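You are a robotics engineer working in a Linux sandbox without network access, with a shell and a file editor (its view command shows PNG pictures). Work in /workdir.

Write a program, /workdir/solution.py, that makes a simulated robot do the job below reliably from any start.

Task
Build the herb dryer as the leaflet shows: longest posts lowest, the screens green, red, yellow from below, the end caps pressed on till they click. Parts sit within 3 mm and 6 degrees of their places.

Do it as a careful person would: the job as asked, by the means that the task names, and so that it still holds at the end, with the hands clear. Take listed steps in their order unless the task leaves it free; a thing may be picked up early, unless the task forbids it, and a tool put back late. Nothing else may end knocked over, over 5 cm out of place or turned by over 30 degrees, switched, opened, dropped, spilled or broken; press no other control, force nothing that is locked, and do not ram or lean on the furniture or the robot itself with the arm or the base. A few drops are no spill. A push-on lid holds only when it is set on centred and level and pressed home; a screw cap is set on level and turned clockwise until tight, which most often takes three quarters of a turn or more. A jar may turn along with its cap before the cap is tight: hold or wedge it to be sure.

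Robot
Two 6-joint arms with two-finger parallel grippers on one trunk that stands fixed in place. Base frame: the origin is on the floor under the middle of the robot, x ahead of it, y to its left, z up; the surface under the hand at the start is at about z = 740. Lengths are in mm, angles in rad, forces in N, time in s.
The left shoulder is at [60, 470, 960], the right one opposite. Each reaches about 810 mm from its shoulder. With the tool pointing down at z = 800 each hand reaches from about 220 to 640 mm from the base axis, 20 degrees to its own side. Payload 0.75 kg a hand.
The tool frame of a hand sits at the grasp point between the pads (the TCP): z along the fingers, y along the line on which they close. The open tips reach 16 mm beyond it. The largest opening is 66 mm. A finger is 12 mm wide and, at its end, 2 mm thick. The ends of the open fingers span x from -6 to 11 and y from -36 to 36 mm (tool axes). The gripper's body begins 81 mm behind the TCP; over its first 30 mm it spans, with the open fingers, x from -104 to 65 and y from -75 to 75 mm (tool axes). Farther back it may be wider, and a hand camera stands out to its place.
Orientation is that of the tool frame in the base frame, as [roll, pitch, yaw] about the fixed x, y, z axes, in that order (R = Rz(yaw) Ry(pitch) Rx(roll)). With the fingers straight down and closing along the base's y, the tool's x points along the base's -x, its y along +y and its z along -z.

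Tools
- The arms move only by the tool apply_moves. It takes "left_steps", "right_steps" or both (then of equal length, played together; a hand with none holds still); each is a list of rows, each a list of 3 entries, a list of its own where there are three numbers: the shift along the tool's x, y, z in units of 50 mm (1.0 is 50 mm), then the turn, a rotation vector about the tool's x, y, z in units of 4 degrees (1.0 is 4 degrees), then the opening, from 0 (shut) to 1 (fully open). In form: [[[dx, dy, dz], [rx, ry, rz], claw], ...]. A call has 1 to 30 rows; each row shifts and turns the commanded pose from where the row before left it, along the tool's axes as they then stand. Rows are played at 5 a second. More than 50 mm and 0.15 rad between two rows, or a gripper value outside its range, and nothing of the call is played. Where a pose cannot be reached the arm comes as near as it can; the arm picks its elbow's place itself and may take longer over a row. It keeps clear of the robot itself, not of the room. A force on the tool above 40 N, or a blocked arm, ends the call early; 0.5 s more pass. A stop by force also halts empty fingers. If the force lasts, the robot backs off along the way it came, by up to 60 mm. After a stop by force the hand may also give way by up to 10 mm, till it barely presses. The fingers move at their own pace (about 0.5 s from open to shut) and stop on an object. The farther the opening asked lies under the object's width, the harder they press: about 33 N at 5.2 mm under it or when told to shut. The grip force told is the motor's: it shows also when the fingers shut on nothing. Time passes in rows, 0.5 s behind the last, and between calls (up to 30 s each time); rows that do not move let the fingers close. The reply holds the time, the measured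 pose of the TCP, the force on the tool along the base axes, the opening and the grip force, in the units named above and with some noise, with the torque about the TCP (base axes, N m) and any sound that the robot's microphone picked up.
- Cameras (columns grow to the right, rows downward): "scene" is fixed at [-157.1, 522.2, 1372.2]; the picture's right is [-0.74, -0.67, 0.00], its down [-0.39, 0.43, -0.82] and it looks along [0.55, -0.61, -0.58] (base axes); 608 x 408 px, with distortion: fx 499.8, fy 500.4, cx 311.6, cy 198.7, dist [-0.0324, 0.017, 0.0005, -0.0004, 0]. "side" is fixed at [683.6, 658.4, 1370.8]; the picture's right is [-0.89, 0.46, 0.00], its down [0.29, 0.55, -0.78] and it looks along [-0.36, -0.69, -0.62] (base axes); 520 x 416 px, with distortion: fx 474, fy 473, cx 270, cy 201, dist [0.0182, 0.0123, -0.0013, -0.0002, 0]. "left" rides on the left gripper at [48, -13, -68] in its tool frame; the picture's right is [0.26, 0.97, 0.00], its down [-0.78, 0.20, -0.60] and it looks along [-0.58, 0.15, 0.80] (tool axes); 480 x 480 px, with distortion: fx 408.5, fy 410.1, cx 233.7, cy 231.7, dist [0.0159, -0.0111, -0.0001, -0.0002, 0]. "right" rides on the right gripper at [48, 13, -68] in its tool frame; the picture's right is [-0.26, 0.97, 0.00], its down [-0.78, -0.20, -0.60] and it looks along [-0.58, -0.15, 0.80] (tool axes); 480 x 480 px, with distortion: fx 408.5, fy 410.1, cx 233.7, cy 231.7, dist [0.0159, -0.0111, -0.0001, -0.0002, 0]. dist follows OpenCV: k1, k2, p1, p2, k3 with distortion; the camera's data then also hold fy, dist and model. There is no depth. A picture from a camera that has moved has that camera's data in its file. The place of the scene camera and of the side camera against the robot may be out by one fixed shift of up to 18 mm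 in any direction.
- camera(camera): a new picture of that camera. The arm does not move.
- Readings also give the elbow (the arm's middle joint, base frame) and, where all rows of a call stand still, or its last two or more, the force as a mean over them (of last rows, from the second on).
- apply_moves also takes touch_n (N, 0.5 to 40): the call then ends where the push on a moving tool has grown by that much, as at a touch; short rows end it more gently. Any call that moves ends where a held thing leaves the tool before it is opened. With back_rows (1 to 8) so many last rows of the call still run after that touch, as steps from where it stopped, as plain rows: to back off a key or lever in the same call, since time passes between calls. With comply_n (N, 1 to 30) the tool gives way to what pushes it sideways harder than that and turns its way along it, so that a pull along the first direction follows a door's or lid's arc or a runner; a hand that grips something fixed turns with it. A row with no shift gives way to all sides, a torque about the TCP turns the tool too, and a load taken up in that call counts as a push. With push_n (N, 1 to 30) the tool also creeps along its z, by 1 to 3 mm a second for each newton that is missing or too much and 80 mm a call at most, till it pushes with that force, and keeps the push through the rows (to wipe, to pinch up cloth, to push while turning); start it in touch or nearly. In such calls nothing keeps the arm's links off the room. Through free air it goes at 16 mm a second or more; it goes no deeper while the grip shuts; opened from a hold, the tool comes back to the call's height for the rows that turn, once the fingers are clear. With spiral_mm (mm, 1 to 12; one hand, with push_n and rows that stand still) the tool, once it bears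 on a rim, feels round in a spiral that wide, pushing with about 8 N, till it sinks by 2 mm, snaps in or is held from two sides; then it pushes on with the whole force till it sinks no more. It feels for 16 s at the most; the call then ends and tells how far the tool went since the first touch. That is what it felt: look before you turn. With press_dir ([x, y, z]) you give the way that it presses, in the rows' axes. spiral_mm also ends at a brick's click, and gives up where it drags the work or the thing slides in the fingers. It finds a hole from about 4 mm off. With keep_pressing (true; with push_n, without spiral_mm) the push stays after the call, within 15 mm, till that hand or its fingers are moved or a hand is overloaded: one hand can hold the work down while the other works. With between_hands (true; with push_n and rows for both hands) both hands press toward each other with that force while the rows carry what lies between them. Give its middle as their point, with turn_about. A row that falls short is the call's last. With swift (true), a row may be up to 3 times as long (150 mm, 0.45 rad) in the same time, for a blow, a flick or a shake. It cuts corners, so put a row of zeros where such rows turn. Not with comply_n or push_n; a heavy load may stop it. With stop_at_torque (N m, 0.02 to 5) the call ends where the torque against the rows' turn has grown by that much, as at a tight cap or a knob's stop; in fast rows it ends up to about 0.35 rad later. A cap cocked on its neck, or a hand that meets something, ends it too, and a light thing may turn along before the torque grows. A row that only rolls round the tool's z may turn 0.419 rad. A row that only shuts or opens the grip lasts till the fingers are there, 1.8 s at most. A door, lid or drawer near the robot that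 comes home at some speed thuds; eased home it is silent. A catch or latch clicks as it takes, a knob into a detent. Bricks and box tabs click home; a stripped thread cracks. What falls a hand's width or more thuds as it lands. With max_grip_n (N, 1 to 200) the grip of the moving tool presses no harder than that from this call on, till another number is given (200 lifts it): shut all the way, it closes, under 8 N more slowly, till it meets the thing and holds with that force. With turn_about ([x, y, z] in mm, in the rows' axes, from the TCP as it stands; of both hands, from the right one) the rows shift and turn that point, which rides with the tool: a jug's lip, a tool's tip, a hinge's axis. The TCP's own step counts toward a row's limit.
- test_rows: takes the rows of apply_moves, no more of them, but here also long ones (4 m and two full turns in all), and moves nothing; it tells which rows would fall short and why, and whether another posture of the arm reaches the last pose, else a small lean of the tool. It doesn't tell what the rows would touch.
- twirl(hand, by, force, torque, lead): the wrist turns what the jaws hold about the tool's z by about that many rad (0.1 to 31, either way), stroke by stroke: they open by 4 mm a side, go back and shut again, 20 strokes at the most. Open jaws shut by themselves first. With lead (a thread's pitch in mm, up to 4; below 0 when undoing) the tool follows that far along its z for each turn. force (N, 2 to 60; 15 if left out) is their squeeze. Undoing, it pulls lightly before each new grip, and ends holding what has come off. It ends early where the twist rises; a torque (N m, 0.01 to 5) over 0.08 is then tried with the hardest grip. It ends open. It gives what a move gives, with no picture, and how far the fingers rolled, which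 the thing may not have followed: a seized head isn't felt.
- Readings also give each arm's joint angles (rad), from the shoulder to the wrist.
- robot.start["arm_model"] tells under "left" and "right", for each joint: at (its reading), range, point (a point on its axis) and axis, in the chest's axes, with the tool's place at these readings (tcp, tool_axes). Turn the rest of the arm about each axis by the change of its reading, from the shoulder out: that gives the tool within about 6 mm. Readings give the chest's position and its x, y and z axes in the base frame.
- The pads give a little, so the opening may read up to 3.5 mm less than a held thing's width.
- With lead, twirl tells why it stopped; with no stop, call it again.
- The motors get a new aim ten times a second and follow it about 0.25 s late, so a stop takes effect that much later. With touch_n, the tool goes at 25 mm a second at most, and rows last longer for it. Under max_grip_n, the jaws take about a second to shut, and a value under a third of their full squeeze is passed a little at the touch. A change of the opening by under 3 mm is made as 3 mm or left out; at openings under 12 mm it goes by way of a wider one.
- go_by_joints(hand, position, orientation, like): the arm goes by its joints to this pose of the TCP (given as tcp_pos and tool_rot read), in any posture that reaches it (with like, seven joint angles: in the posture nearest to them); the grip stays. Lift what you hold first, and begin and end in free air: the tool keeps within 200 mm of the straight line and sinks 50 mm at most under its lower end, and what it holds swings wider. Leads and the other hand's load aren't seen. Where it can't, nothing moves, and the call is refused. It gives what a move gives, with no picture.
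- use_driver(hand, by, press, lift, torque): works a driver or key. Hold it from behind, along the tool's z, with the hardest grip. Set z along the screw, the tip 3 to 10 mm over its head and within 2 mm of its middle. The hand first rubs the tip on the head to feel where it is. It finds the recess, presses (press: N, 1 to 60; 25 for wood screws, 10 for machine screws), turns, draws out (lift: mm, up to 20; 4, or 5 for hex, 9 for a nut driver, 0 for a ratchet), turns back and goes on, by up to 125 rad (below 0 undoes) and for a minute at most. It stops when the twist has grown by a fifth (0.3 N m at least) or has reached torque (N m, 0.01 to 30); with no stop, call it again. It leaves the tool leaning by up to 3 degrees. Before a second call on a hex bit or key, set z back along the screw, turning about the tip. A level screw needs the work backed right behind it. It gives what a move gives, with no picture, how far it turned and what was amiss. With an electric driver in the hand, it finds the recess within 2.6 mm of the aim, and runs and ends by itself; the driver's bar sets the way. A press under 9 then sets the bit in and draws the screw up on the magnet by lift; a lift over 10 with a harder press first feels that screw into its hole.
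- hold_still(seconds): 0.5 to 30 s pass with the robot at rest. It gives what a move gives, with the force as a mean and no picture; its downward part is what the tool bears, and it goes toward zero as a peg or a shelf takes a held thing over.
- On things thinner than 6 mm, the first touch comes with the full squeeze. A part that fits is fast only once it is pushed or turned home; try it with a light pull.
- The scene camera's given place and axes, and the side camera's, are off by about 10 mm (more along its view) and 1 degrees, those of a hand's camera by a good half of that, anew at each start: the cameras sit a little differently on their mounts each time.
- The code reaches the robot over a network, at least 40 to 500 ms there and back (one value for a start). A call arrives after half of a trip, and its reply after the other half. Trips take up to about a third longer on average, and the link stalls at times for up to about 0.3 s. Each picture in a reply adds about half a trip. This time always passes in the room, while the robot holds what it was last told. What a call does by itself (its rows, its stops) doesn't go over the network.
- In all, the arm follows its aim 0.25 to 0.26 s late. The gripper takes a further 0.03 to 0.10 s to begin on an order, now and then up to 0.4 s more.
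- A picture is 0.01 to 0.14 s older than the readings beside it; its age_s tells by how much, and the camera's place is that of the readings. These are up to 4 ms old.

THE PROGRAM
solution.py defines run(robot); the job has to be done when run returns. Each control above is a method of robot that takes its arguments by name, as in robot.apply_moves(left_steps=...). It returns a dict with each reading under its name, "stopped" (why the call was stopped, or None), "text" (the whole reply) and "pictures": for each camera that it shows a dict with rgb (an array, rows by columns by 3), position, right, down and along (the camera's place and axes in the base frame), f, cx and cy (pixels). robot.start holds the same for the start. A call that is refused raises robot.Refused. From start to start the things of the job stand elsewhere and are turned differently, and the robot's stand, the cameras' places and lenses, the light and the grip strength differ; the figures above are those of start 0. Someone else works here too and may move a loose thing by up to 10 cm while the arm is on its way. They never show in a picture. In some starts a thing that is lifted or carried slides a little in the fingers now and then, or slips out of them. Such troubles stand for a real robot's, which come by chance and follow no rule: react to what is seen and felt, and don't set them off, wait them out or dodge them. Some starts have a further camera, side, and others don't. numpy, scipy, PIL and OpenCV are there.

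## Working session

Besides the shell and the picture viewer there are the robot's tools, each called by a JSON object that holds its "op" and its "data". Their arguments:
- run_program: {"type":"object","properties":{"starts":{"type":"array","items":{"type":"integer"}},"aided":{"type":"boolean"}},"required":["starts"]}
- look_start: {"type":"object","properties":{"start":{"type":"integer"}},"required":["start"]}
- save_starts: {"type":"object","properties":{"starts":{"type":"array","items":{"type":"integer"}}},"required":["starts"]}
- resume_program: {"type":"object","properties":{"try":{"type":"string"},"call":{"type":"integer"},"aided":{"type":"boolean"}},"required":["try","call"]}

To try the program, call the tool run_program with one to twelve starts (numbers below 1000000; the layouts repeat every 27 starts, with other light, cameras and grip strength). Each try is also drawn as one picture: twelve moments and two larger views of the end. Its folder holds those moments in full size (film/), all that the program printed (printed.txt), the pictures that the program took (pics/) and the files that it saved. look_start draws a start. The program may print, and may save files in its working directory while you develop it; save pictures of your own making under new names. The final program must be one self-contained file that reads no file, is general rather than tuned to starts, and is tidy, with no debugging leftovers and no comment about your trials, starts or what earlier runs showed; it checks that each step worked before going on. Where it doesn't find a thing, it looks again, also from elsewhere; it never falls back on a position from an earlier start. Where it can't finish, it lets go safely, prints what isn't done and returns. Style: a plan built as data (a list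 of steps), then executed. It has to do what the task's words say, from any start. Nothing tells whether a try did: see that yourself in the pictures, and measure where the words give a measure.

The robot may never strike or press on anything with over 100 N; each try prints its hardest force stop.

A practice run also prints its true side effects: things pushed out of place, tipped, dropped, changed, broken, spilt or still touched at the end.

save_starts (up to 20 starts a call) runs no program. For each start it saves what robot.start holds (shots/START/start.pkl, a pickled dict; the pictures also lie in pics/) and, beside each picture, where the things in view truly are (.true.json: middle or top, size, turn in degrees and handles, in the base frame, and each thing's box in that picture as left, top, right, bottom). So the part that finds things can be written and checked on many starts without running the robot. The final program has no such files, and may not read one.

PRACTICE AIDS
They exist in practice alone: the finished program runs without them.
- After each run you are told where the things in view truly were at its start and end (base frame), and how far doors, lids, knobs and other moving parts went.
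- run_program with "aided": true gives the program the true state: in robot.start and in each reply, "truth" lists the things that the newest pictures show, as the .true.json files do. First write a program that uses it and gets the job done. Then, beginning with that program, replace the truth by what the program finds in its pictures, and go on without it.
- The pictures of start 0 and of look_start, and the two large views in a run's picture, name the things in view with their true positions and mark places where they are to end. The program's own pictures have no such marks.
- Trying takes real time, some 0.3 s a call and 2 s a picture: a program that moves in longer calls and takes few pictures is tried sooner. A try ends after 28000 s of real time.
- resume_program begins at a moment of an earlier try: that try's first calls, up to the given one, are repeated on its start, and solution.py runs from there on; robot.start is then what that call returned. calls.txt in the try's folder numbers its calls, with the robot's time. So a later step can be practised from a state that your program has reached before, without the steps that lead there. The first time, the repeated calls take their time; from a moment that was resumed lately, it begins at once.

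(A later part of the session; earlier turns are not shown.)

View /workdir/v/a.png

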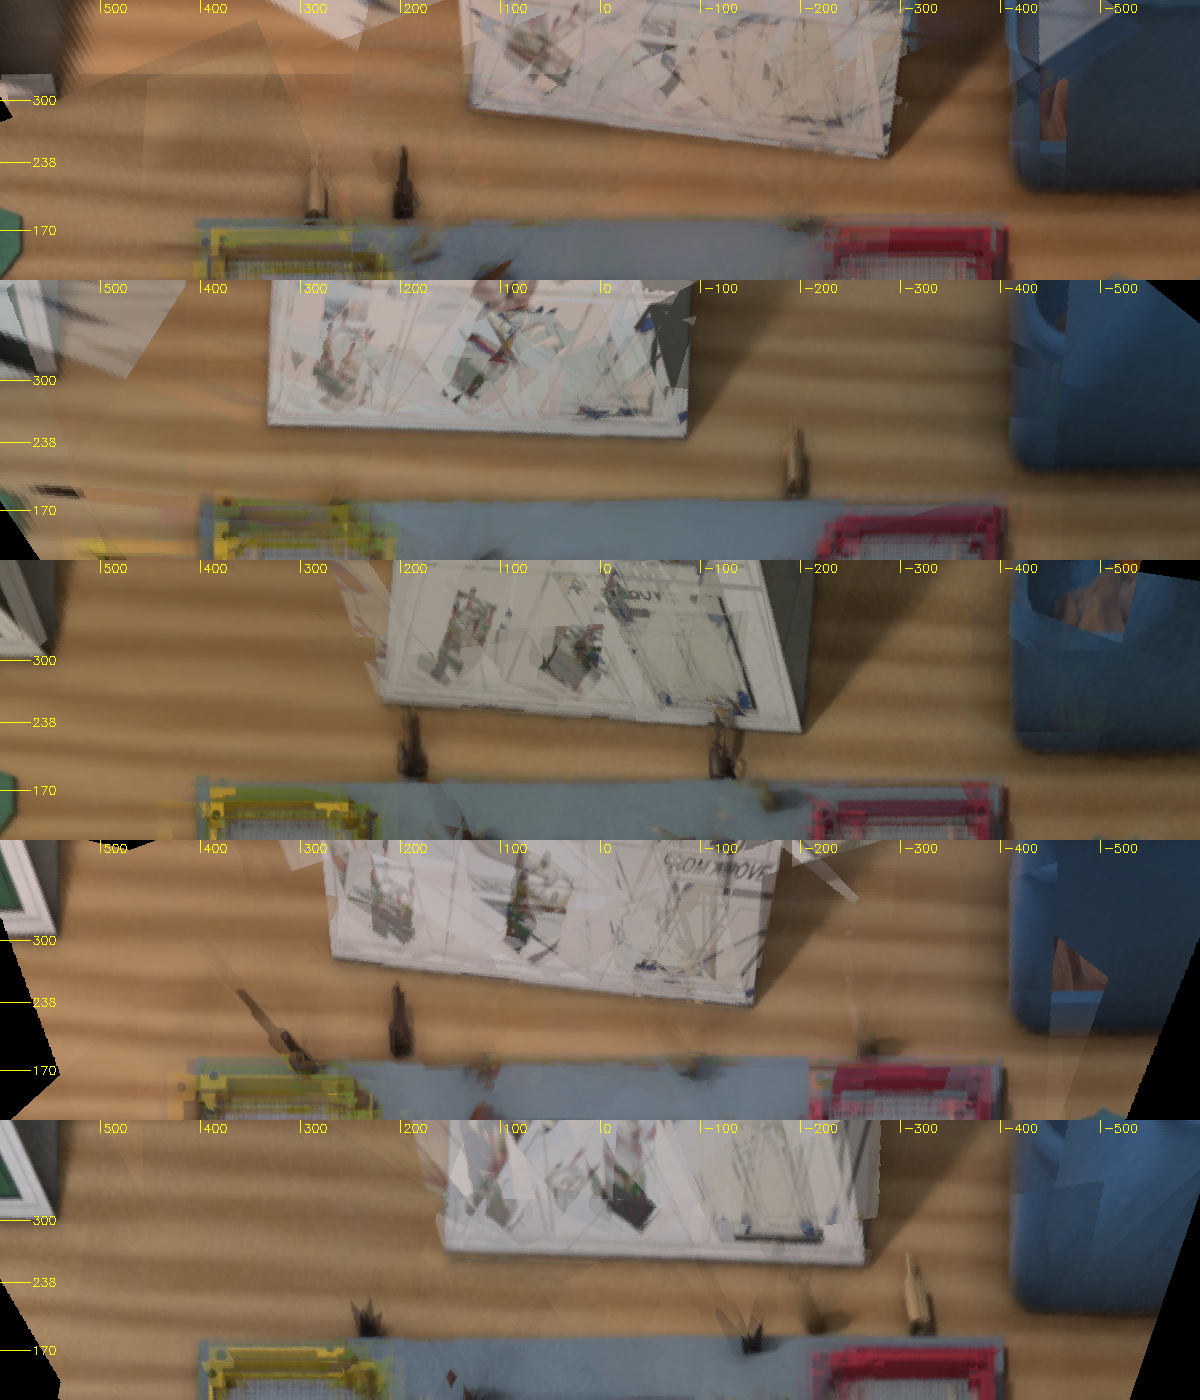

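```bash
cd /workdir; ls; wc -l mod/*.py; cat build.sh; ls runs | tail -20
```

```text
G.pkl
ba.py
ba2.py
ba3.py
brief.sh
build.sh
cache
cal.pkl
cal.py
cl.py
clutter.npy
edit.py
exp
fing.py
fit1.py
fit2.py
fr1.py
fr2.py
geo.py
geo2.py
inh.py
jl.py
lay.py
lib.py
mock.py
mod
mont.py
old_mod_ctx2
old_mod_ctx3
old_mod_ctx4
old_mod_ctx5
old_mod_ctx7
old_mod_ctx8
p1.pkl
p2.pkl
pics
plot.py
replay.py
rp2.py
runs
see.py
shots
solution.py
src
start0
sv.py
t1.py
t10.py
t11.py
t12.py
t13.py
t14.py
t15.py
t16.py
t17.py
t2.py
t20.py
t21.py
t22.py
t23.py
t24.py
t25.py
t3.py
t30.py
t31.py
t32.py
t33.py
t34.py
t35.py
t36.py
t37.py
t38.py
t39.py
t4.py
t40.py
t41.py
t42.py
t43.py
t44.py
t45.py
t46.py
t47.py
t48.py
t49.py
t5.py
t50.py
t51.py
t52.py
t53.py
t54.py
t55.py
t56.py
t57.py
t6.py
t7.py
t8.py
t9.py
tcache.py
tcal.py
tcal2.py
tdet.py
tdiag.py
tfeat.py
tplan.py
tseat.py
unused.py
up.py
v
   139 mod/a_geom.py
   112 mod/a_shapes.py
   197 mod/b_kit.py
   190 mod/c_arm.py
   170 mod/d_vision.py
   150 mod/d_xcalib.py
    88 mod/e_plan.py
   336 mod/f_site.py
   303 mod/g_hand.py
   155 mod/h_choose.py
   275 mod/i_job.py
     8 mod/z_main.py
  2123 total
#!/bin/bash
# build.sh [experiment file]   (without: the final program, debug lines stripped)
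cd /workdir
if [ -n "$1" ]; then cat $(ls mod/*.py | grep -v z_) exp/common.py "$@" > solution.py; else cat mod/*.py | grep -v "^ *LOG_(" > solution.py; fi
python -c "import ast;ast.parse(open('solution.py').read())"
021_start54
021_start55
021_start62
021_start64
022_start57
022_start59
022_start63
022_start67
022_start68
022_start69
022_start73
022_start79
024_start53
024_start58
024_start65
024_start66
024_start72
024_start74
024_start79
024_start84
```

```bash
cd /workdir; cat mod/f_site.py
```

```text
# ---------------------------------------------------------------- what stands where

BLURS = (4, 2.5, 2.5, 1.5, 1.5)
TABLE_EDGE = 190.0


def unblocked(model, pose, blockers):
    """The model at this pose, less what the blockers hide."""
    blockers = moved_solids(inv(pose), blockers)

    def outline(eye):
        whole = model(eye)
        return chosen(whole, ~hidden(eye, whole.points, blockers))
    return outline


def sights_of(views, model, pose, count):
    """For each view that shows some of the model: the view, its outline there, and its pose in the camera's axes."""
    sights = []
    for view in views:
        T = inv(view.pose) @ pose
        outline = model(inv(T)[:3, 3])
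        outline = chosen(outline, distance(view.pixels(apply(T, outline.points)), view.centre) < 0.7 * view.size[0])
        if view.shows(view.pixels(apply(T, outline.points))).sum() >= 6:
            sights.append((view, thinned(outline, count), T))
    return sights


def locate(view, model, pose, spread, blockers=(), blurs=BLURS):
    """Fits a model that is expected within `spread` of `pose` to a picture. Shadows can mislead the search, so a
    fit that starts from the pose itself is taken where it is clearly better."""
    model = unblocked(model, pose, blockers)
    sights = sights_of([view], model, pose, 140)
    if not sights:
        return Fit(pose, 0.0, 0.0, None)
    T = inv(view.pose) @ pose
    starts = [T @ climb(sights, spread, blurs), T] if blurs else [T]
    fit = first_good((view.align(model, T, spread, (4, 3, 2, 2), start) for start in starts), 0.96)
    return fit._replace(pose=view.pose @ fit.pose)


def locate_in(views, model, pose, spread, blockers=(), blurs=BLURS):
    """Fits a model to several pictures, whose cameras may each be a little off."""
    sights = sights_of(views, unblocked(model, pose, blockers), pose, 60)
    if not sights:
        return Fit(pose, 0.0, 0.0, None)
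    pose = pose @ climb(sights, spread, blurs)
    fits = [locate(view, model, pose, [0.005, 0.005, 0.005, 1.2, 1.2, 1.2], blockers, ()) for view, _, _ in sights]
    seen, shares = np.array([(fit.seen, fit.share) for fit in fits]).T
    change = (seen * shares) @ between(pose, np.array([fit.pose for fit in fits])) / (seen @ shares + 20)
    return Fit(pose @ nudge(change), seen @ shares / (seen.sum() + 10), seen.sum(), None)


def first_good(fits, good=0.75):
    """The first fit that matches well, or else the best; a later one has to be clearly better."""
    best = None
    for fit in fits:
        if best is None or fit.share > best.share + 0.04:
            best = fit
        if best.share > good:
            break
    return best


def lies(kind, pose):
    return kind.round and pose[2, 2] < 0.95


class Part:
    def __init__(self, kind, pose):
        self.kind, self.pose, self.clicked = kind, pose, False

    @property
    def solids(self):
        return moved_solids(self.pose, self.kind.solids)

    @property
    def middle(self):
        return apply(self.pose, self.kind.height / 2 * UP)

    def swivelled(self, angle):
        """Its pose, turned about the plumb line through its anchor."""
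        anchor = frame(p=apply(self.pose, self.kind.anchor))
        return anchor @ frame(turn(2, angle)) @ inv(anchor) @ self.pose

    def end_for_end(self):
        return Part(self.kind, self.pose @ frame(turn(0, np.pi), self.kind.seat * UP))

    def find(self, fitter, pictures, spread, blockers):
        """Fits the part with `locate` or `locate_in`; `spread` is about and along the base axes."""
        pivot = inv(self.pose) @ frame(p=self.middle)
        fit = fitter(pictures, about(pivot, self.kind.outline), self.pose @ pivot, spread, blockers)
        return fit._replace(pose=fit.pose @ inv(pivot))

    def overlaps(self, other):
        points = apply(self.pose, self.kind.balls[:, :3])
        return any((gap_to(solid, points) - self.kind.balls[:, 3]).min() < -5 for solid in other.solids)


def assembly(parts, origin):
    """The outline of several parts as one model about `origin`."""
    def outline(eye):
        poses = [inv(origin) @ part.pose for part in parts]
        whole = joined([carried(T, part.kind.outline(apply(inv(T), eye))) for part, T in zip(parts, poses)])
        solids = [solid for part, T in zip(parts, poses) for solid in moved_solids(T, part.kind.solids)]
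        return chosen(whole, ~hidden(eye, whole.points, solids))
    return outline


def solids_of(parts, *without):
    return [solid for part in parts if part not in without for solid in part.solids]


def floor_under(points, solids):
    """The points, set down on the highest solid under each."""
    z = np.full(len(points), TABLE)
    for solid in solids:
        near = np.flatnonzero(distance(points[:, :2], solid.pose[:2, 3]) < distance(solid.half))
        over = near[gap_to(solid, np.c_[points[near, :2], np.full(len(near), solid.pose[2, 3])]) < 0]
        z[over] = np.maximum(z[over], top_of(solid))
    return np.c_[points[:, :2], z]


def tinted(views, colour, points):
    """Which points have about this colour in the pictures that show them."""
    votes, counts = np.zeros((2, len(points)))
    for view in views:
        pixels = view.project(points)
        ratio = np.log((view.at(view.image, pixels) + 4) / (view.grey * colour + 4))
        shade, shown = ratio.mean(1), view.shows(pixels)
        votes += shown & (np.hypot(distance(ratio - shade[:, None]) / 0.26, shade / 0.8) < 1)
        counts += shown
    return votes > 0.39 * counts


def candidates(views, kind, spots, fallen, count):
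    """The parts of this kind, resting at some of the spots, that match the pictures best. For a lying part,
    what matches as well when it is slid along its axis, as the grain of the table does, does not count."""
    rests, found = kind.rests(fallen), []
    coloured = {height: spots[tinted(views, kind.colour, spots + height * UP)]
                for height in {height for _, height in rests}}
    for R, height in rests:
        anchors = coloured[height] + height * UP
        cells = np.floor(anchors / (70 if kind.round else 250)) @ [1, 100, 10000]
        for cell in np.unique(cells):
            here = anchors[cells == cell]
            pose = frame(R, here.mean(0) - R @ kind.anchor)
            sights = sights_of(views, kind.outline, pose, 36)
            if sights:
                changes = frame(p=(here - here.mean(0)) @ R)
                merit = merits(sights, changes, 2.5, 20)
                best = np.argsort(-merit)[:25]
                slid = sum(merits(sights, shifted(changes[best], way * UP), 2.5, 20) for way in (-20, 20)) / 2
                found += zip(merit[best] - np.maximum(slid, 0) * lies(kind, pose), pose @ changes[best])
    parts = []
    for _, pose in sorted(found, key=lambda entry: -entry[0]):
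        if all(distance(Part(kind, pose).middle, part.middle) > 12 for part in parts):
            parts.append(Part(kind, pose))
            if len(parts) == count:
                break
    return parts


def search_round(views, model, pose):
    """Fits a level model that may lie far from `pose`."""
    changes = grid((0.5, 0.025), (130, 4), (130, 4))
    changes = frame(turn(2, changes[:, 0]), np.c_[changes[:, 1:], np.zeros(len(changes))])
    pose = pose @ changes[merits(sights_of(views, model, pose, 30), changes, 4).argmax()]
    return locate_in(views, model, pose, [1e-4, 1e-4, 0.012, 3, 3, 0.1])


class Site:
    """The mat, the dryer as far as it is built, the loose parts, and the room that the arms keep out of."""

    def __init__(self):
        self.mat, self.room, self.dryer, self.loose, self.racks, self.unsure = None, None, [], [], [], True
        self.deck, self.keep_out = DECK, [box((560, -900, 0), (1500, 900, 950))]

    def solids(self, *without):
        blanket = [box((150, -900, 0), (1500, 900, 850))] if self.unsure else []
        parts = filter(None, [self.mat] + self.dryer + self.loose)
        return blanket + self.deck + self.keep_out + solids_of(parts, *without)

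    def blockers(self, *without):
        return solids_of(self.dryer + self.loose, *without)

    def bearing(self):
        """The parts that make up the dryer's top, on which the next part is set."""
        top = max(i for i, part in enumerate(self.dryer) if part.kind is PLATE or not part.kind.round)
        return self.dryer[top:]

    def missing(self, kind):
        return kind.count - sum(part.kind is kind for part in self.dryer + self.loose)

    def is_on_dryer(self, part):
        return (np.abs(apply(inv(self.dryer[0].pose), part.middle)[:2]) < PLATE.half).all()

    def find_mat(self, views):
        """Finds the mat, and keeps the arms away from whatever stands round it."""
        fit = search_round(views, MAT_SLAB.outline, shifted(self.dryer[0].pose, (MAT - PLATE_TOP) * UP))
        LOG_('mat', fit.share, between(self.dryer[0].pose, fit.pose))
        if fit.share < 0.5:
            raise Trouble("the mat does not show")
        self.mat, (a, b) = Part(MAT_SLAB, fit.pose), MAT_SLAB.half
        round_it = [box((a + 68, -900, -12), (900, 900, 200))]
        for side in (1, -1):
            round_it += [box((a + 25, side * b, -12), (900, side * 900, 130)),
                         box((-a, side * (b + 45), -12), (a, side * 900, 25))]
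        self.keep_out = moved_solids(fit.pose, round_it)

    def check_dryer(self, views):
        """Finds the dryer again; returns those of its top parts that are not in their places, and forgets them."""
        plate = self.dryer[0].pose
        model = assembly(self.dryer, plate)
        fit = locate_in(views, model, plate, [1e-4, 1e-4, 0.01, 2, 2, 0.1])
        LOG_('dryer', fit.share, between(plate, fit.pose))
        if fit.share < 0.6:
            fit = max(fit, search_round(views, model, plate), key=lambda fit: fit.share)
            LOG_('dryer', fit.share, between(plate, fit.pose))
        if fit.share < 0.4:
            raise Trouble("the dryer does not show")
        if distance(between(plate, fit.pose) * [0, 0, 100, 1, 1, 0]) > 2:
            for part in self.dryer:
                part.pose = fit.pose @ inv(plate) @ part.pose
        top = self.bearing()[1:] or self.dryer[1:][-1:]
        astray = [part for part in top if not part.clicked and self.is_astray(part, locate_in, views)]
        self.dryer = [part for part in self.dryer if part not in astray]
        return astray

    def check_loose(self, views):
        """Finds the loose parts again; returns those that no longer show where they were, and forgets them."""
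        gone = []
        for part in self.loose:
            fit = part.find(locate_in, views, [0.01, 0.01, 0.04, 2, 2, 0.5], self.blockers(part))
            if fit.share > 0.62:
                part.pose = fit.pose
            else:
                LOG_('  gone', part.kind.name, fit.share, fit.seen, part.middle)
                gone.append(part)
        self.loose = [part for part in self.loose if part not in gone]
        return gone

    def is_astray(self, part, fitter, pictures, blockers=()):
        """Whether the pictures show the place of a part of the dryer, but not the part in it."""
        fit = part.find(fitter, pictures, [0.02, 0.02, 0.02, 1.5, 1.5, 1.5], self.blockers(part) + list(blockers))
        off = motion(part.pose, fit.pose)
        LOG_('  end', fit.share, fit.seen, off * [57, 57, 57, 1, 1, 1])
        return fit.seen > 25 and (fit.share < 0.55 or distance(off[3:]) > 5.5 or distance(off[:3]) > 0.07)

    def spots(self):
        """Points on and round the mat, on whatever lies there, at which a part could rest."""
        points = apply(self.mat.pose, np.c_[grid((290, 3), (510, 3)), np.zeros(193 * 341)])
        barred = np.any([gap_to(solid, points) < 0 for solid in self.keep_out], axis=0) | (points[:, 0] < TABLE_EDGE)
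        return floor_under(points[~barred], self.mat.solids + self.blockers())

    def admit(self, views, parts, least, leaning=False):
        """Fits the parts to the pictures. Missing ones that show well, and better than any other kind in their
        place, join the loose ones; doubtful ones are returned. Caps and lying posts are also tried end for end."""
        blockers, fits = self.blockers(), []
        for part in parts + [part.end_for_end() for part in parts if part.kind is CAP or lies(part.kind, part.pose)]:
            for tilt, sink, doubt in [(0.002 if part.kind.round else 0.01, 0.5, 0), (0.12, 4, 0.05)][:1 + leaning]:
                fit = part.find(locate_in, views, [tilt, tilt, 0.06, 3, 3, sink], blockers)
                tint = tinted(views, part.kind.colour, apply(fit.pose, part.kind.core)).mean()
                doubt += 0.4 * max(0.75 - tint, 0) + 0.03 * (fit.pose[2, 2] < -0.5)
                fits.append((fit.share - doubt, Part(part.kind, fit.pose)))
        fits.sort(key=lambda entry: -entry[0])
        for score, part in fits:
            rivals = [other for better, other in fits if better > score and other.kind is not part.kind]
            LOG_('  -', part.kind.name, score, part.middle, part.pose[:3, 2], 'old' * (not self.is_new(part)))
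            if score > least and self.is_new(part) and not any(map(part.overlaps, rivals)):
                LOG_('  +', part.kind.name)
                self.loose.append(part)
        return [part for score, part in fits if 0.45 < score <= least]

    def is_new(self, part):
        return self.missing(part.kind) and not any(map(part.overlaps, self.dryer + self.loose))

    def find_standing(self, views):
        """Finds those of the missing parts that stand upright and show clearly; returns the doubtful ones."""
        spots = self.spots()
        return self.admit(views, [part for kind in filter(self.missing, KINDS)
                                  for part in candidates(views, kind, spots, False, 2 * self.missing(kind) + 1)], 0.7)

    def guess(self, views):
        """Where the missing parts might lie."""
        spots = self.spots()
        return [part for kind in filter(self.missing, KINDS)
                for part in candidates(views, kind, spots, True, 2 * self.missing(kind) + 2)]

    def verify(self, views, guess, least):
        """Finds a part at or near a guess, in pictures from near by."""
        spots = self.spots()
        spots = spots[distance(spots[:, :2], apply(guess.pose, guess.kind.anchor)[:2]) < 30]
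        kinds = POSTS if guess.kind in POSTS else [guess.kind]
        near = [part for kind in kinds for fallen, count in ((False, 1), (True, 3))
                for part in candidates(views, kind, spots, fallen, count)]
        self.admit(views, [guess] + near, least, leaning=True)

    def find_room(self, views):
        """Notes how far the bare mat reaches round each of its points, and where frames lay at first."""
        self.racks = self.racks or [part.pose for part in self.loose if not part.kind.round]
        points = apply(self.mat.pose, np.c_[grid(*zip(MAT_SLAB.half, (2, 2))), np.zeros(171 * 401)])
        plain, counts = np.zeros((2, len(points)))
        for view in views:
            pixels = view.project(points)
            plain += view.shows(pixels) & (view.at(cv2.blur(np.abs(view.field(0)), (3, 3)), pixels) < 0.25)
            counts += view.shows(pixels)
        bare = (plain > 0.6 * counts) & (floor_under(points, self.blockers())[:, 2] < MAT)
        bordered = np.pad(bare.reshape(171, 401), 1).astype(np.uint8)
        self.room = 2 * cv2.distanceTransform(bordered, cv2.DIST_L2, 5)[1:-1, 1:-1]

    def room_at(self, points):
        index = np.round((apply(inv(self.mat.pose), points)[..., :2] + MAT_SLAB.half) / 2).astype(int)
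        index = np.clip(index, 0, np.array(self.room.shape) - 1)
        return self.room[index[..., 0], index[..., 1]]

    def free_poses(self, part):
        """Poses in which a part could be set down, with a cost for how tight it is there."""
        kind, found = part.kind, []
        if not kind.round:
            poses = [rack for rack in self.racks if least_gaps(rack[None], kind.balls, self.blockers(part)).min() > 2]
            return [(0, pose) for pose in poses] + [(2, part.pose)]
        points = apply(self.mat.pose, np.c_[grid(*zip(MAT_SLAB.half, (5, 5))), np.zeros(69 * 161)])
        axis, needed = np.outer([0, kind.seat / 2, kind.seat - 9, kind.height], UP), np.array([12, 17, 21, 7])
        for R, height in kind.rests(False) + kind.rests(True)[1::2]:
            poses = frame(R, points + height * UP - R @ kind.anchor)
            spare = (self.room_at(apply(poses, axis)) - needed).min(1)
            poses, spare = poses[spare > 0], spare[spare > 0]
            spare = np.minimum(spare, least_gaps(poses, kind.balls, self.blockers(part)).min(1) - 10)
            while spare.max(initial=0) > 0:
                best = spare.argmax()
                found.append((15 / (2 + spare[best]), poses[best]))
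                spare[distance(poses[:, :3, 3], poses[best, :3, 3]) < 45] = 0
        return sorted(found, key=lambda entry: entry[0])
```

```bash
cd /workdir; cat mod/i_job.py mod/z_main.py
```

```text
# ---------------------------------------------------------------- the job

Step = namedtuple("Step", "action kind at", defaults=(None, None))
SURVEY = Step("survey")
LOOKOUTS = [(480, 0), (480, -180), (480, 180), (620, 0), (340, 0)]


def make_plan():
    """The steps in the leaflet's order; `at` is from the middle of the plate's top."""
    steps = [Step("find_plate"), Step("calibrate"), SURVEY, Step("gather")]
    corners, level = CORNERS[:, :2], 0.0
    for post_kind, screen in ((LONG, GREEN), (MEDIUM, RED), (SHORT, YELLOW)):
        steps += [Step("fit", post_kind, (*corner, level)) for corner in corners]
        steps.append(Step("fit", screen, (0, 0, level + post_kind.seat)))
        level += post_kind.seat + screen.seat
    steps.append(Step("fit", COVER, (0, 0, level)))
    for corner in corners:
        at = (*corner, level + COVER.seat)
        steps += [Step("fit", CAP, at), Step("press", CAP, at)]
    return steps + [Step("inspect")]


def describe(step):
    return step.action.replace("_", " ") + (" " + step.kind.name if step.kind else "")


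class Job:
    """Carries out the steps and knows which of them are done."""

    def __init__(self, robot, steps):
        self.steps, self.finished, self.failures = steps, set(), dict.fromkeys(steps, 0)
        self.site, self.rng = Site(), np.random.default_rng(1)
        self.hands = left, right = [Hand(robot, hand, self.site) for hand in SIDE]
        left.other, right.other = right, left

    def place_of(self, step):
        return self.site.dryer[0].pose @ frame(p=step.at)

    def part_at(self, step):
        return next((part for part in self.site.dryer[1:]
                     if part.kind is step.kind and distance(part.pose[:3, 3], self.place_of(step)[:3, 3]) < 5), None)

    def done(self, step):
        if step.kind is None:
            return step in self.finished
        part = self.part_at(step)
        return part is not None and (step.action != "press" or part.clicked)

    def do(self, step):
        getattr(self, step.action)(step)
        self.finished.add(step)

    def chooser(self, step):
        goals = {}
        for other in self.steps:
            if other.action == "fit" and not self.done(other):
                goals.setdefault(other.kind, []).append(self.place_of(other))
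        return Chooser(self.hands, self.site, goals, self.rng, 1.5 * self.failures[step])

    def visit(self, hand, postures):
        """Pictures from those of the postures to which there is a way."""
        hand.other.park()
        hand.grip(FULL_OPENING)
        for q in postures:
            try:
                hand.travel(q)
            except NoWay:
                continue
            yield hand.eye.look()

    def visit_all(self, options):
        """Pictures from postures of either hand."""
        options, views = sorted(options, key=lambda option: option[1][0]), []
        for hand in self.hands:
            postures = [q for owner, q in options if owner is hand]
            views += self.visit(hand, postures) if postures else []
        return views

    def overlook(self, hand, postures):
        """The highest and plainest of the postures."""
        cost = np.abs(postures[:, 3]) + np.abs(postures[:, 5]) - hand.pose(postures)[:, 2, 3] / 200
        return postures[np.argsort(cost + 0.5 * sum(self.failures.values()) * self.rng.random(len(cost)))[:1]]

    def find_plate(self, step):
        """Looks for the base plate. Its first sighting, set level, is the datum for both arms."""
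        for spot, hand in product(LOOKOUTS, self.hands):
            for view in self.visit(hand, self.overlook(hand, hand.vantages(np.r_[spot, PLATE_TOP], (330, 400)))):
                found = find_plate(view)
                if found is not None:
                    seen = view.pose @ found
                    level = rot(np.cross(seen[:3, 2], UP))
                    x, y, _ = view.pose[:3, 3] + level @ (seen - view.pose)[:3, 3]
                    self.site.dryer = [Part(PLATE, frame(turn(2, rotvec(level @ seen[:3, :3])[2]), (x, y, PLATE_TOP)))]
                    self.site.keep_out = [box((x + 190, -900, 0), (1500, 900, 950))]
                    LOG_('plate', hand.hand, spot, x, y, np.degrees(rotvec(self.site.dryer[0].pose[:3, :3])))
                    return
        raise Trouble("the base plate is not to be seen")

    def calibrate(self, step):
        """Each hand looks at the plate from postures that differ as much as possible."""
        plate, scale = self.site.dryer[0].pose, np.array([3, 2, 2, 1, 1, 1])
        for hand in self.hands:
            hand.other.park()
            options = hand.vantages(plate[:3, 3], (190, 260, 330))
            postures, eye = list(self.overlook(hand, options)), hand.eye
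            while 0 < len(postures) < 14:
                postures.append(options[distance(options[:, None] * scale, postures * scale).min(1).argmax()])
            for view in self.visit(hand, postures):
                if len(eye.of_fingers) < 3:
                    eye.sight_fingers(view)
                if eye.sight_plate(view, plate) and len(eye.of_plate) >= 8:
                    eye.drop_outliers()
                    if len(eye.of_plate) >= 8:
                        break
            eye.drop_outliers()
            if len(eye.of_plate) < 5 or not eye.of_fingers:
                raise Trouble("the %s camera does not see the plate and its fingers well enough" % hand.hand)
        self.site.deck = moved_solids(frame(p=np.mean([hand.base for hand in self.hands], axis=0)), DECK)

    def tour(self, count=12):
        """Pictures that between them show every spot of the mat and round it, most spots several times."""
        plate = self.site.dryer[0].pose
        points = apply(plate, np.c_[grid((240, 40), (440, 40)), np.zeros(13 * 23)])
        top = max(map(top_of, solids_of(self.site.dryer)))
        tower = moved_solids(plate, [box((-50, -75, 1), (50, 75, top - PLATE_TOP))])
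        options, gains = [], []
        for hand, target in product(self.hands, apply(plate, np.c_[grid((120, 120), (340, 170)), np.zeros(15)])):
            for q in hand.vantages(target, (330, 400))[self.rng.integers(7)::7]:
                camera = hand.pose(q) @ hand.eye.mount
                away = camera[:3, 3] - points
                options.append((hand, q))
                gains.append(hand.eye.would_show(camera, points, tower) * np.clip((650 - distance(away)) / 300, 0, 1)
                             * (unit(away)[:, 2] > 0.5))
        gains, shown, taken = np.array(gains), np.zeros(len(points)), []
        for _ in range(count):
            best = (gains @ 0.4 ** shown).argmax()
            taken.append(options[best])
            shown, gains[best] = shown + gains[best], 0
        return self.visit_all(taken)

    def close_looks(self, target, size, count):
        """Pictures of a thing of this size from near by, from ways that differ as much as they can."""
        ranges = size / 2 + np.array([190, 230, 280, 340])
        options = [(hand, q) for hand in self.hands for q in hand.vantages(target, ranges)]
        cameras = np.array([(hand.pose(q) @ hand.eye.mount)[:3, 3] for hand, q in options]).reshape(-1, 3)
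        blockers = [solid for solid in self.site.blockers() if gap_to(solid, target[None])[0] > 15]
        ways = unit(cameras - target)
        costs = (distance(cameras, target) / 80 + 5 * np.abs(ways[:, 2] - 0.8) + 10 * hidden(target, cameras, blockers)
                 + 0.3 * posture_cost(np.array([q for _, q in options]).reshape(-1, 6)) + self.rng.random(len(options)))
        taken = []
        for _ in options[:count]:
            best = costs.argmin()
            taken.append(options[best])
            costs += 4 * np.maximum(1 - distance(ways, ways[best]) / 0.7, 0)
        return self.visit_all(taken)

    def clear_hands(self, step=SURVEY):
        """Frees both hands of whatever they hold or touch, and parks them."""
        for hand in self.hands:
            hand.order("hold_still", seconds=0.5)
            if hand.part and hand.width < hand.grasp.width - 6:
                self.site.loose.append(hand.part)
                hand.part = None
            if not hand.part and hand.width > hand.opening + 4:
                hand.grip(min(hand.width + 12, FULL_OPENING))
            if hand.gaps(hand.q[None], self.site.solids())[0] < 10:
                hand.rise()
        for hand in sorted(self.hands, key=lambda hand: hand.part is not None):
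            if hand.part:
                move = self.chooser(step).put_down(hand)
                hand.set_down(move.pose, move.place)
            hand.park()

    def dryer_looks(self):
        top = max(map(top_of, solids_of(self.site.dryer)))
        return self.close_looks(np.r_[self.site.dryer[0].pose[:2, 3], top - 10], 200, 3)

    def look_into(self, guesses, least):
        for guess in filter(self.site.is_new, guesses):
            LOG_('guess', guess.kind.name, guess.middle, guess.pose[:3, 2])
            self.site.verify(self.close_looks(guess.middle, 60 if guess.kind.round else 200, 2), guess, least)

    def survey(self, step):
        """Takes stock: where the mat, the dryer and the loose parts are, and where there is room. While a part is
        missing it looks again, and then also accepts a fainter outline."""
        site = self.site
        self.clear_hands()
        site.unsure, suspects = True, []
        for attempt, least in enumerate((0.56, 0.53, 0.5)):
            views = self.tour() + (self.dryer_looks() if site.dryer[1:] else [])
            if not site.mat:
                site.find_mat(views)
            if not attempt:
                suspects = site.check_dryer(views) + site.check_loose(views)
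            self.look_into(site.find_standing(views) + suspects, least)
            self.look_into(site.guess(views), least)
            if not any(map(site.missing, KINDS)):
                break
        site.find_room(views)
        site.unsure = False

    def take(self, move):
        hand, part = move.hand, move.part
        LOG_('==', part.kind.name, hand.hand, 'cost', move.cost, part.middle, 'up', part.pose[:3, 2], 'to', move.pose[:3, 3], move.pose[:3, 2], 'tilt %.0f' % np.degrees(np.arccos(-move.grasp.pose[2, 2])), move.grasp.pose[:3, 3], move.grasp.opening, move.pick, move.place)
        hand.other.park()
        hand.cap = part if part.kind is CAP else None
        hand.pick(part, move.grasp, move.pick)

    def gather(self, step):
        """Brings in the parts that could not be reached later on."""
        for _ in self.site.loose[:4]:
            move = self.chooser(step).fetch()
            if move is None:
                return
            self.take(move)
            move.hand.set_down(move.pose, move.place)

    def fit(self, step):
        """Sets a part on its pins and looks at the result; or makes a move that has to come before that."""
        move = self.chooser(step).next_move(step.kind)
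        hand, part = move.hand, move.part
        self.take(move)
        if not np.allclose(move.pose, self.place_of(step)):
            hand.set_down(move.pose, move.place)
            return
        hand.seat(move.pose, move.place)
        hand.leave(self.site.dryer, move.pose)
        view, gripper = (hand.eye.look(), []) if part.kind.round else (hand.other.eye.look(), hand.body()[-3:])
        if self.site.is_astray(part, locate, view, gripper):
            raise Trouble("the %s does not sit in its place" % part.kind.name)

    def press(self, step):
        """Presses a cap home till it clicks."""
        move = self.chooser(step).press(self.part_at(step))
        LOG_('== press', move.hand.hand, move.cost, 'tilt %.0f' % np.degrees(np.arccos(-move.grasp.pose[2, 2])), move.pick)
        move.hand.other.park()
        move.hand.cap = move.part
        move.hand.press(move.part, move.pick)

    def inspect(self, step):
        """Looks over the finished dryer."""
        views = self.dryer_looks()
        self.site.check_dryer(views)
        if any(self.site.is_astray(part, locate_in, views) for part in self.site.bearing()):
            raise Trouble("the cover or an end cap does not show in its place")

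    def stand_back(self):
        """Leaves both hands empty and clear of the work, whatever has happened."""
        for last_resort in (False, False, True, True):
            try:
                for hand in self.hands:
                    if last_resort and hand.part:
                        hand.abandon()
                self.clear_hands()
                return
            except Exception as trouble:
                print("standing back:", trouble)
                LOG_('TROUBLE', traceback.format_exc())


def execute(job, patience=14):
    """Does the first step that is not done, until none is left; after any trouble it takes stock first."""
    for _ in range(4 * len(job.steps)):
        step = next((step for step in job.steps if not job.done(step)), None)
        if step is None or job.failures[step] >= 5 or sum(job.failures.values()) >= patience:
            return
        try:
            job.do(step)
        except Exception as trouble:
            print("%s: %s" % (describe(step), trouble))
            LOG_('TROUBLE', trouble if isinstance(trouble, Trouble) else traceback.format_exc())
            job.failures[step] += 1
            job.finished.discard(SURVEY)


def run(robot):
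    job = Job(robot, make_plan())
    execute(job)
    job.stand_back()
    undone = [describe(step) for step in job.steps if step != SURVEY and not job.done(step)]
    print("Not done: " + ", ".join(undone) if undone else "The dryer is built and all four caps have clicked.")
```

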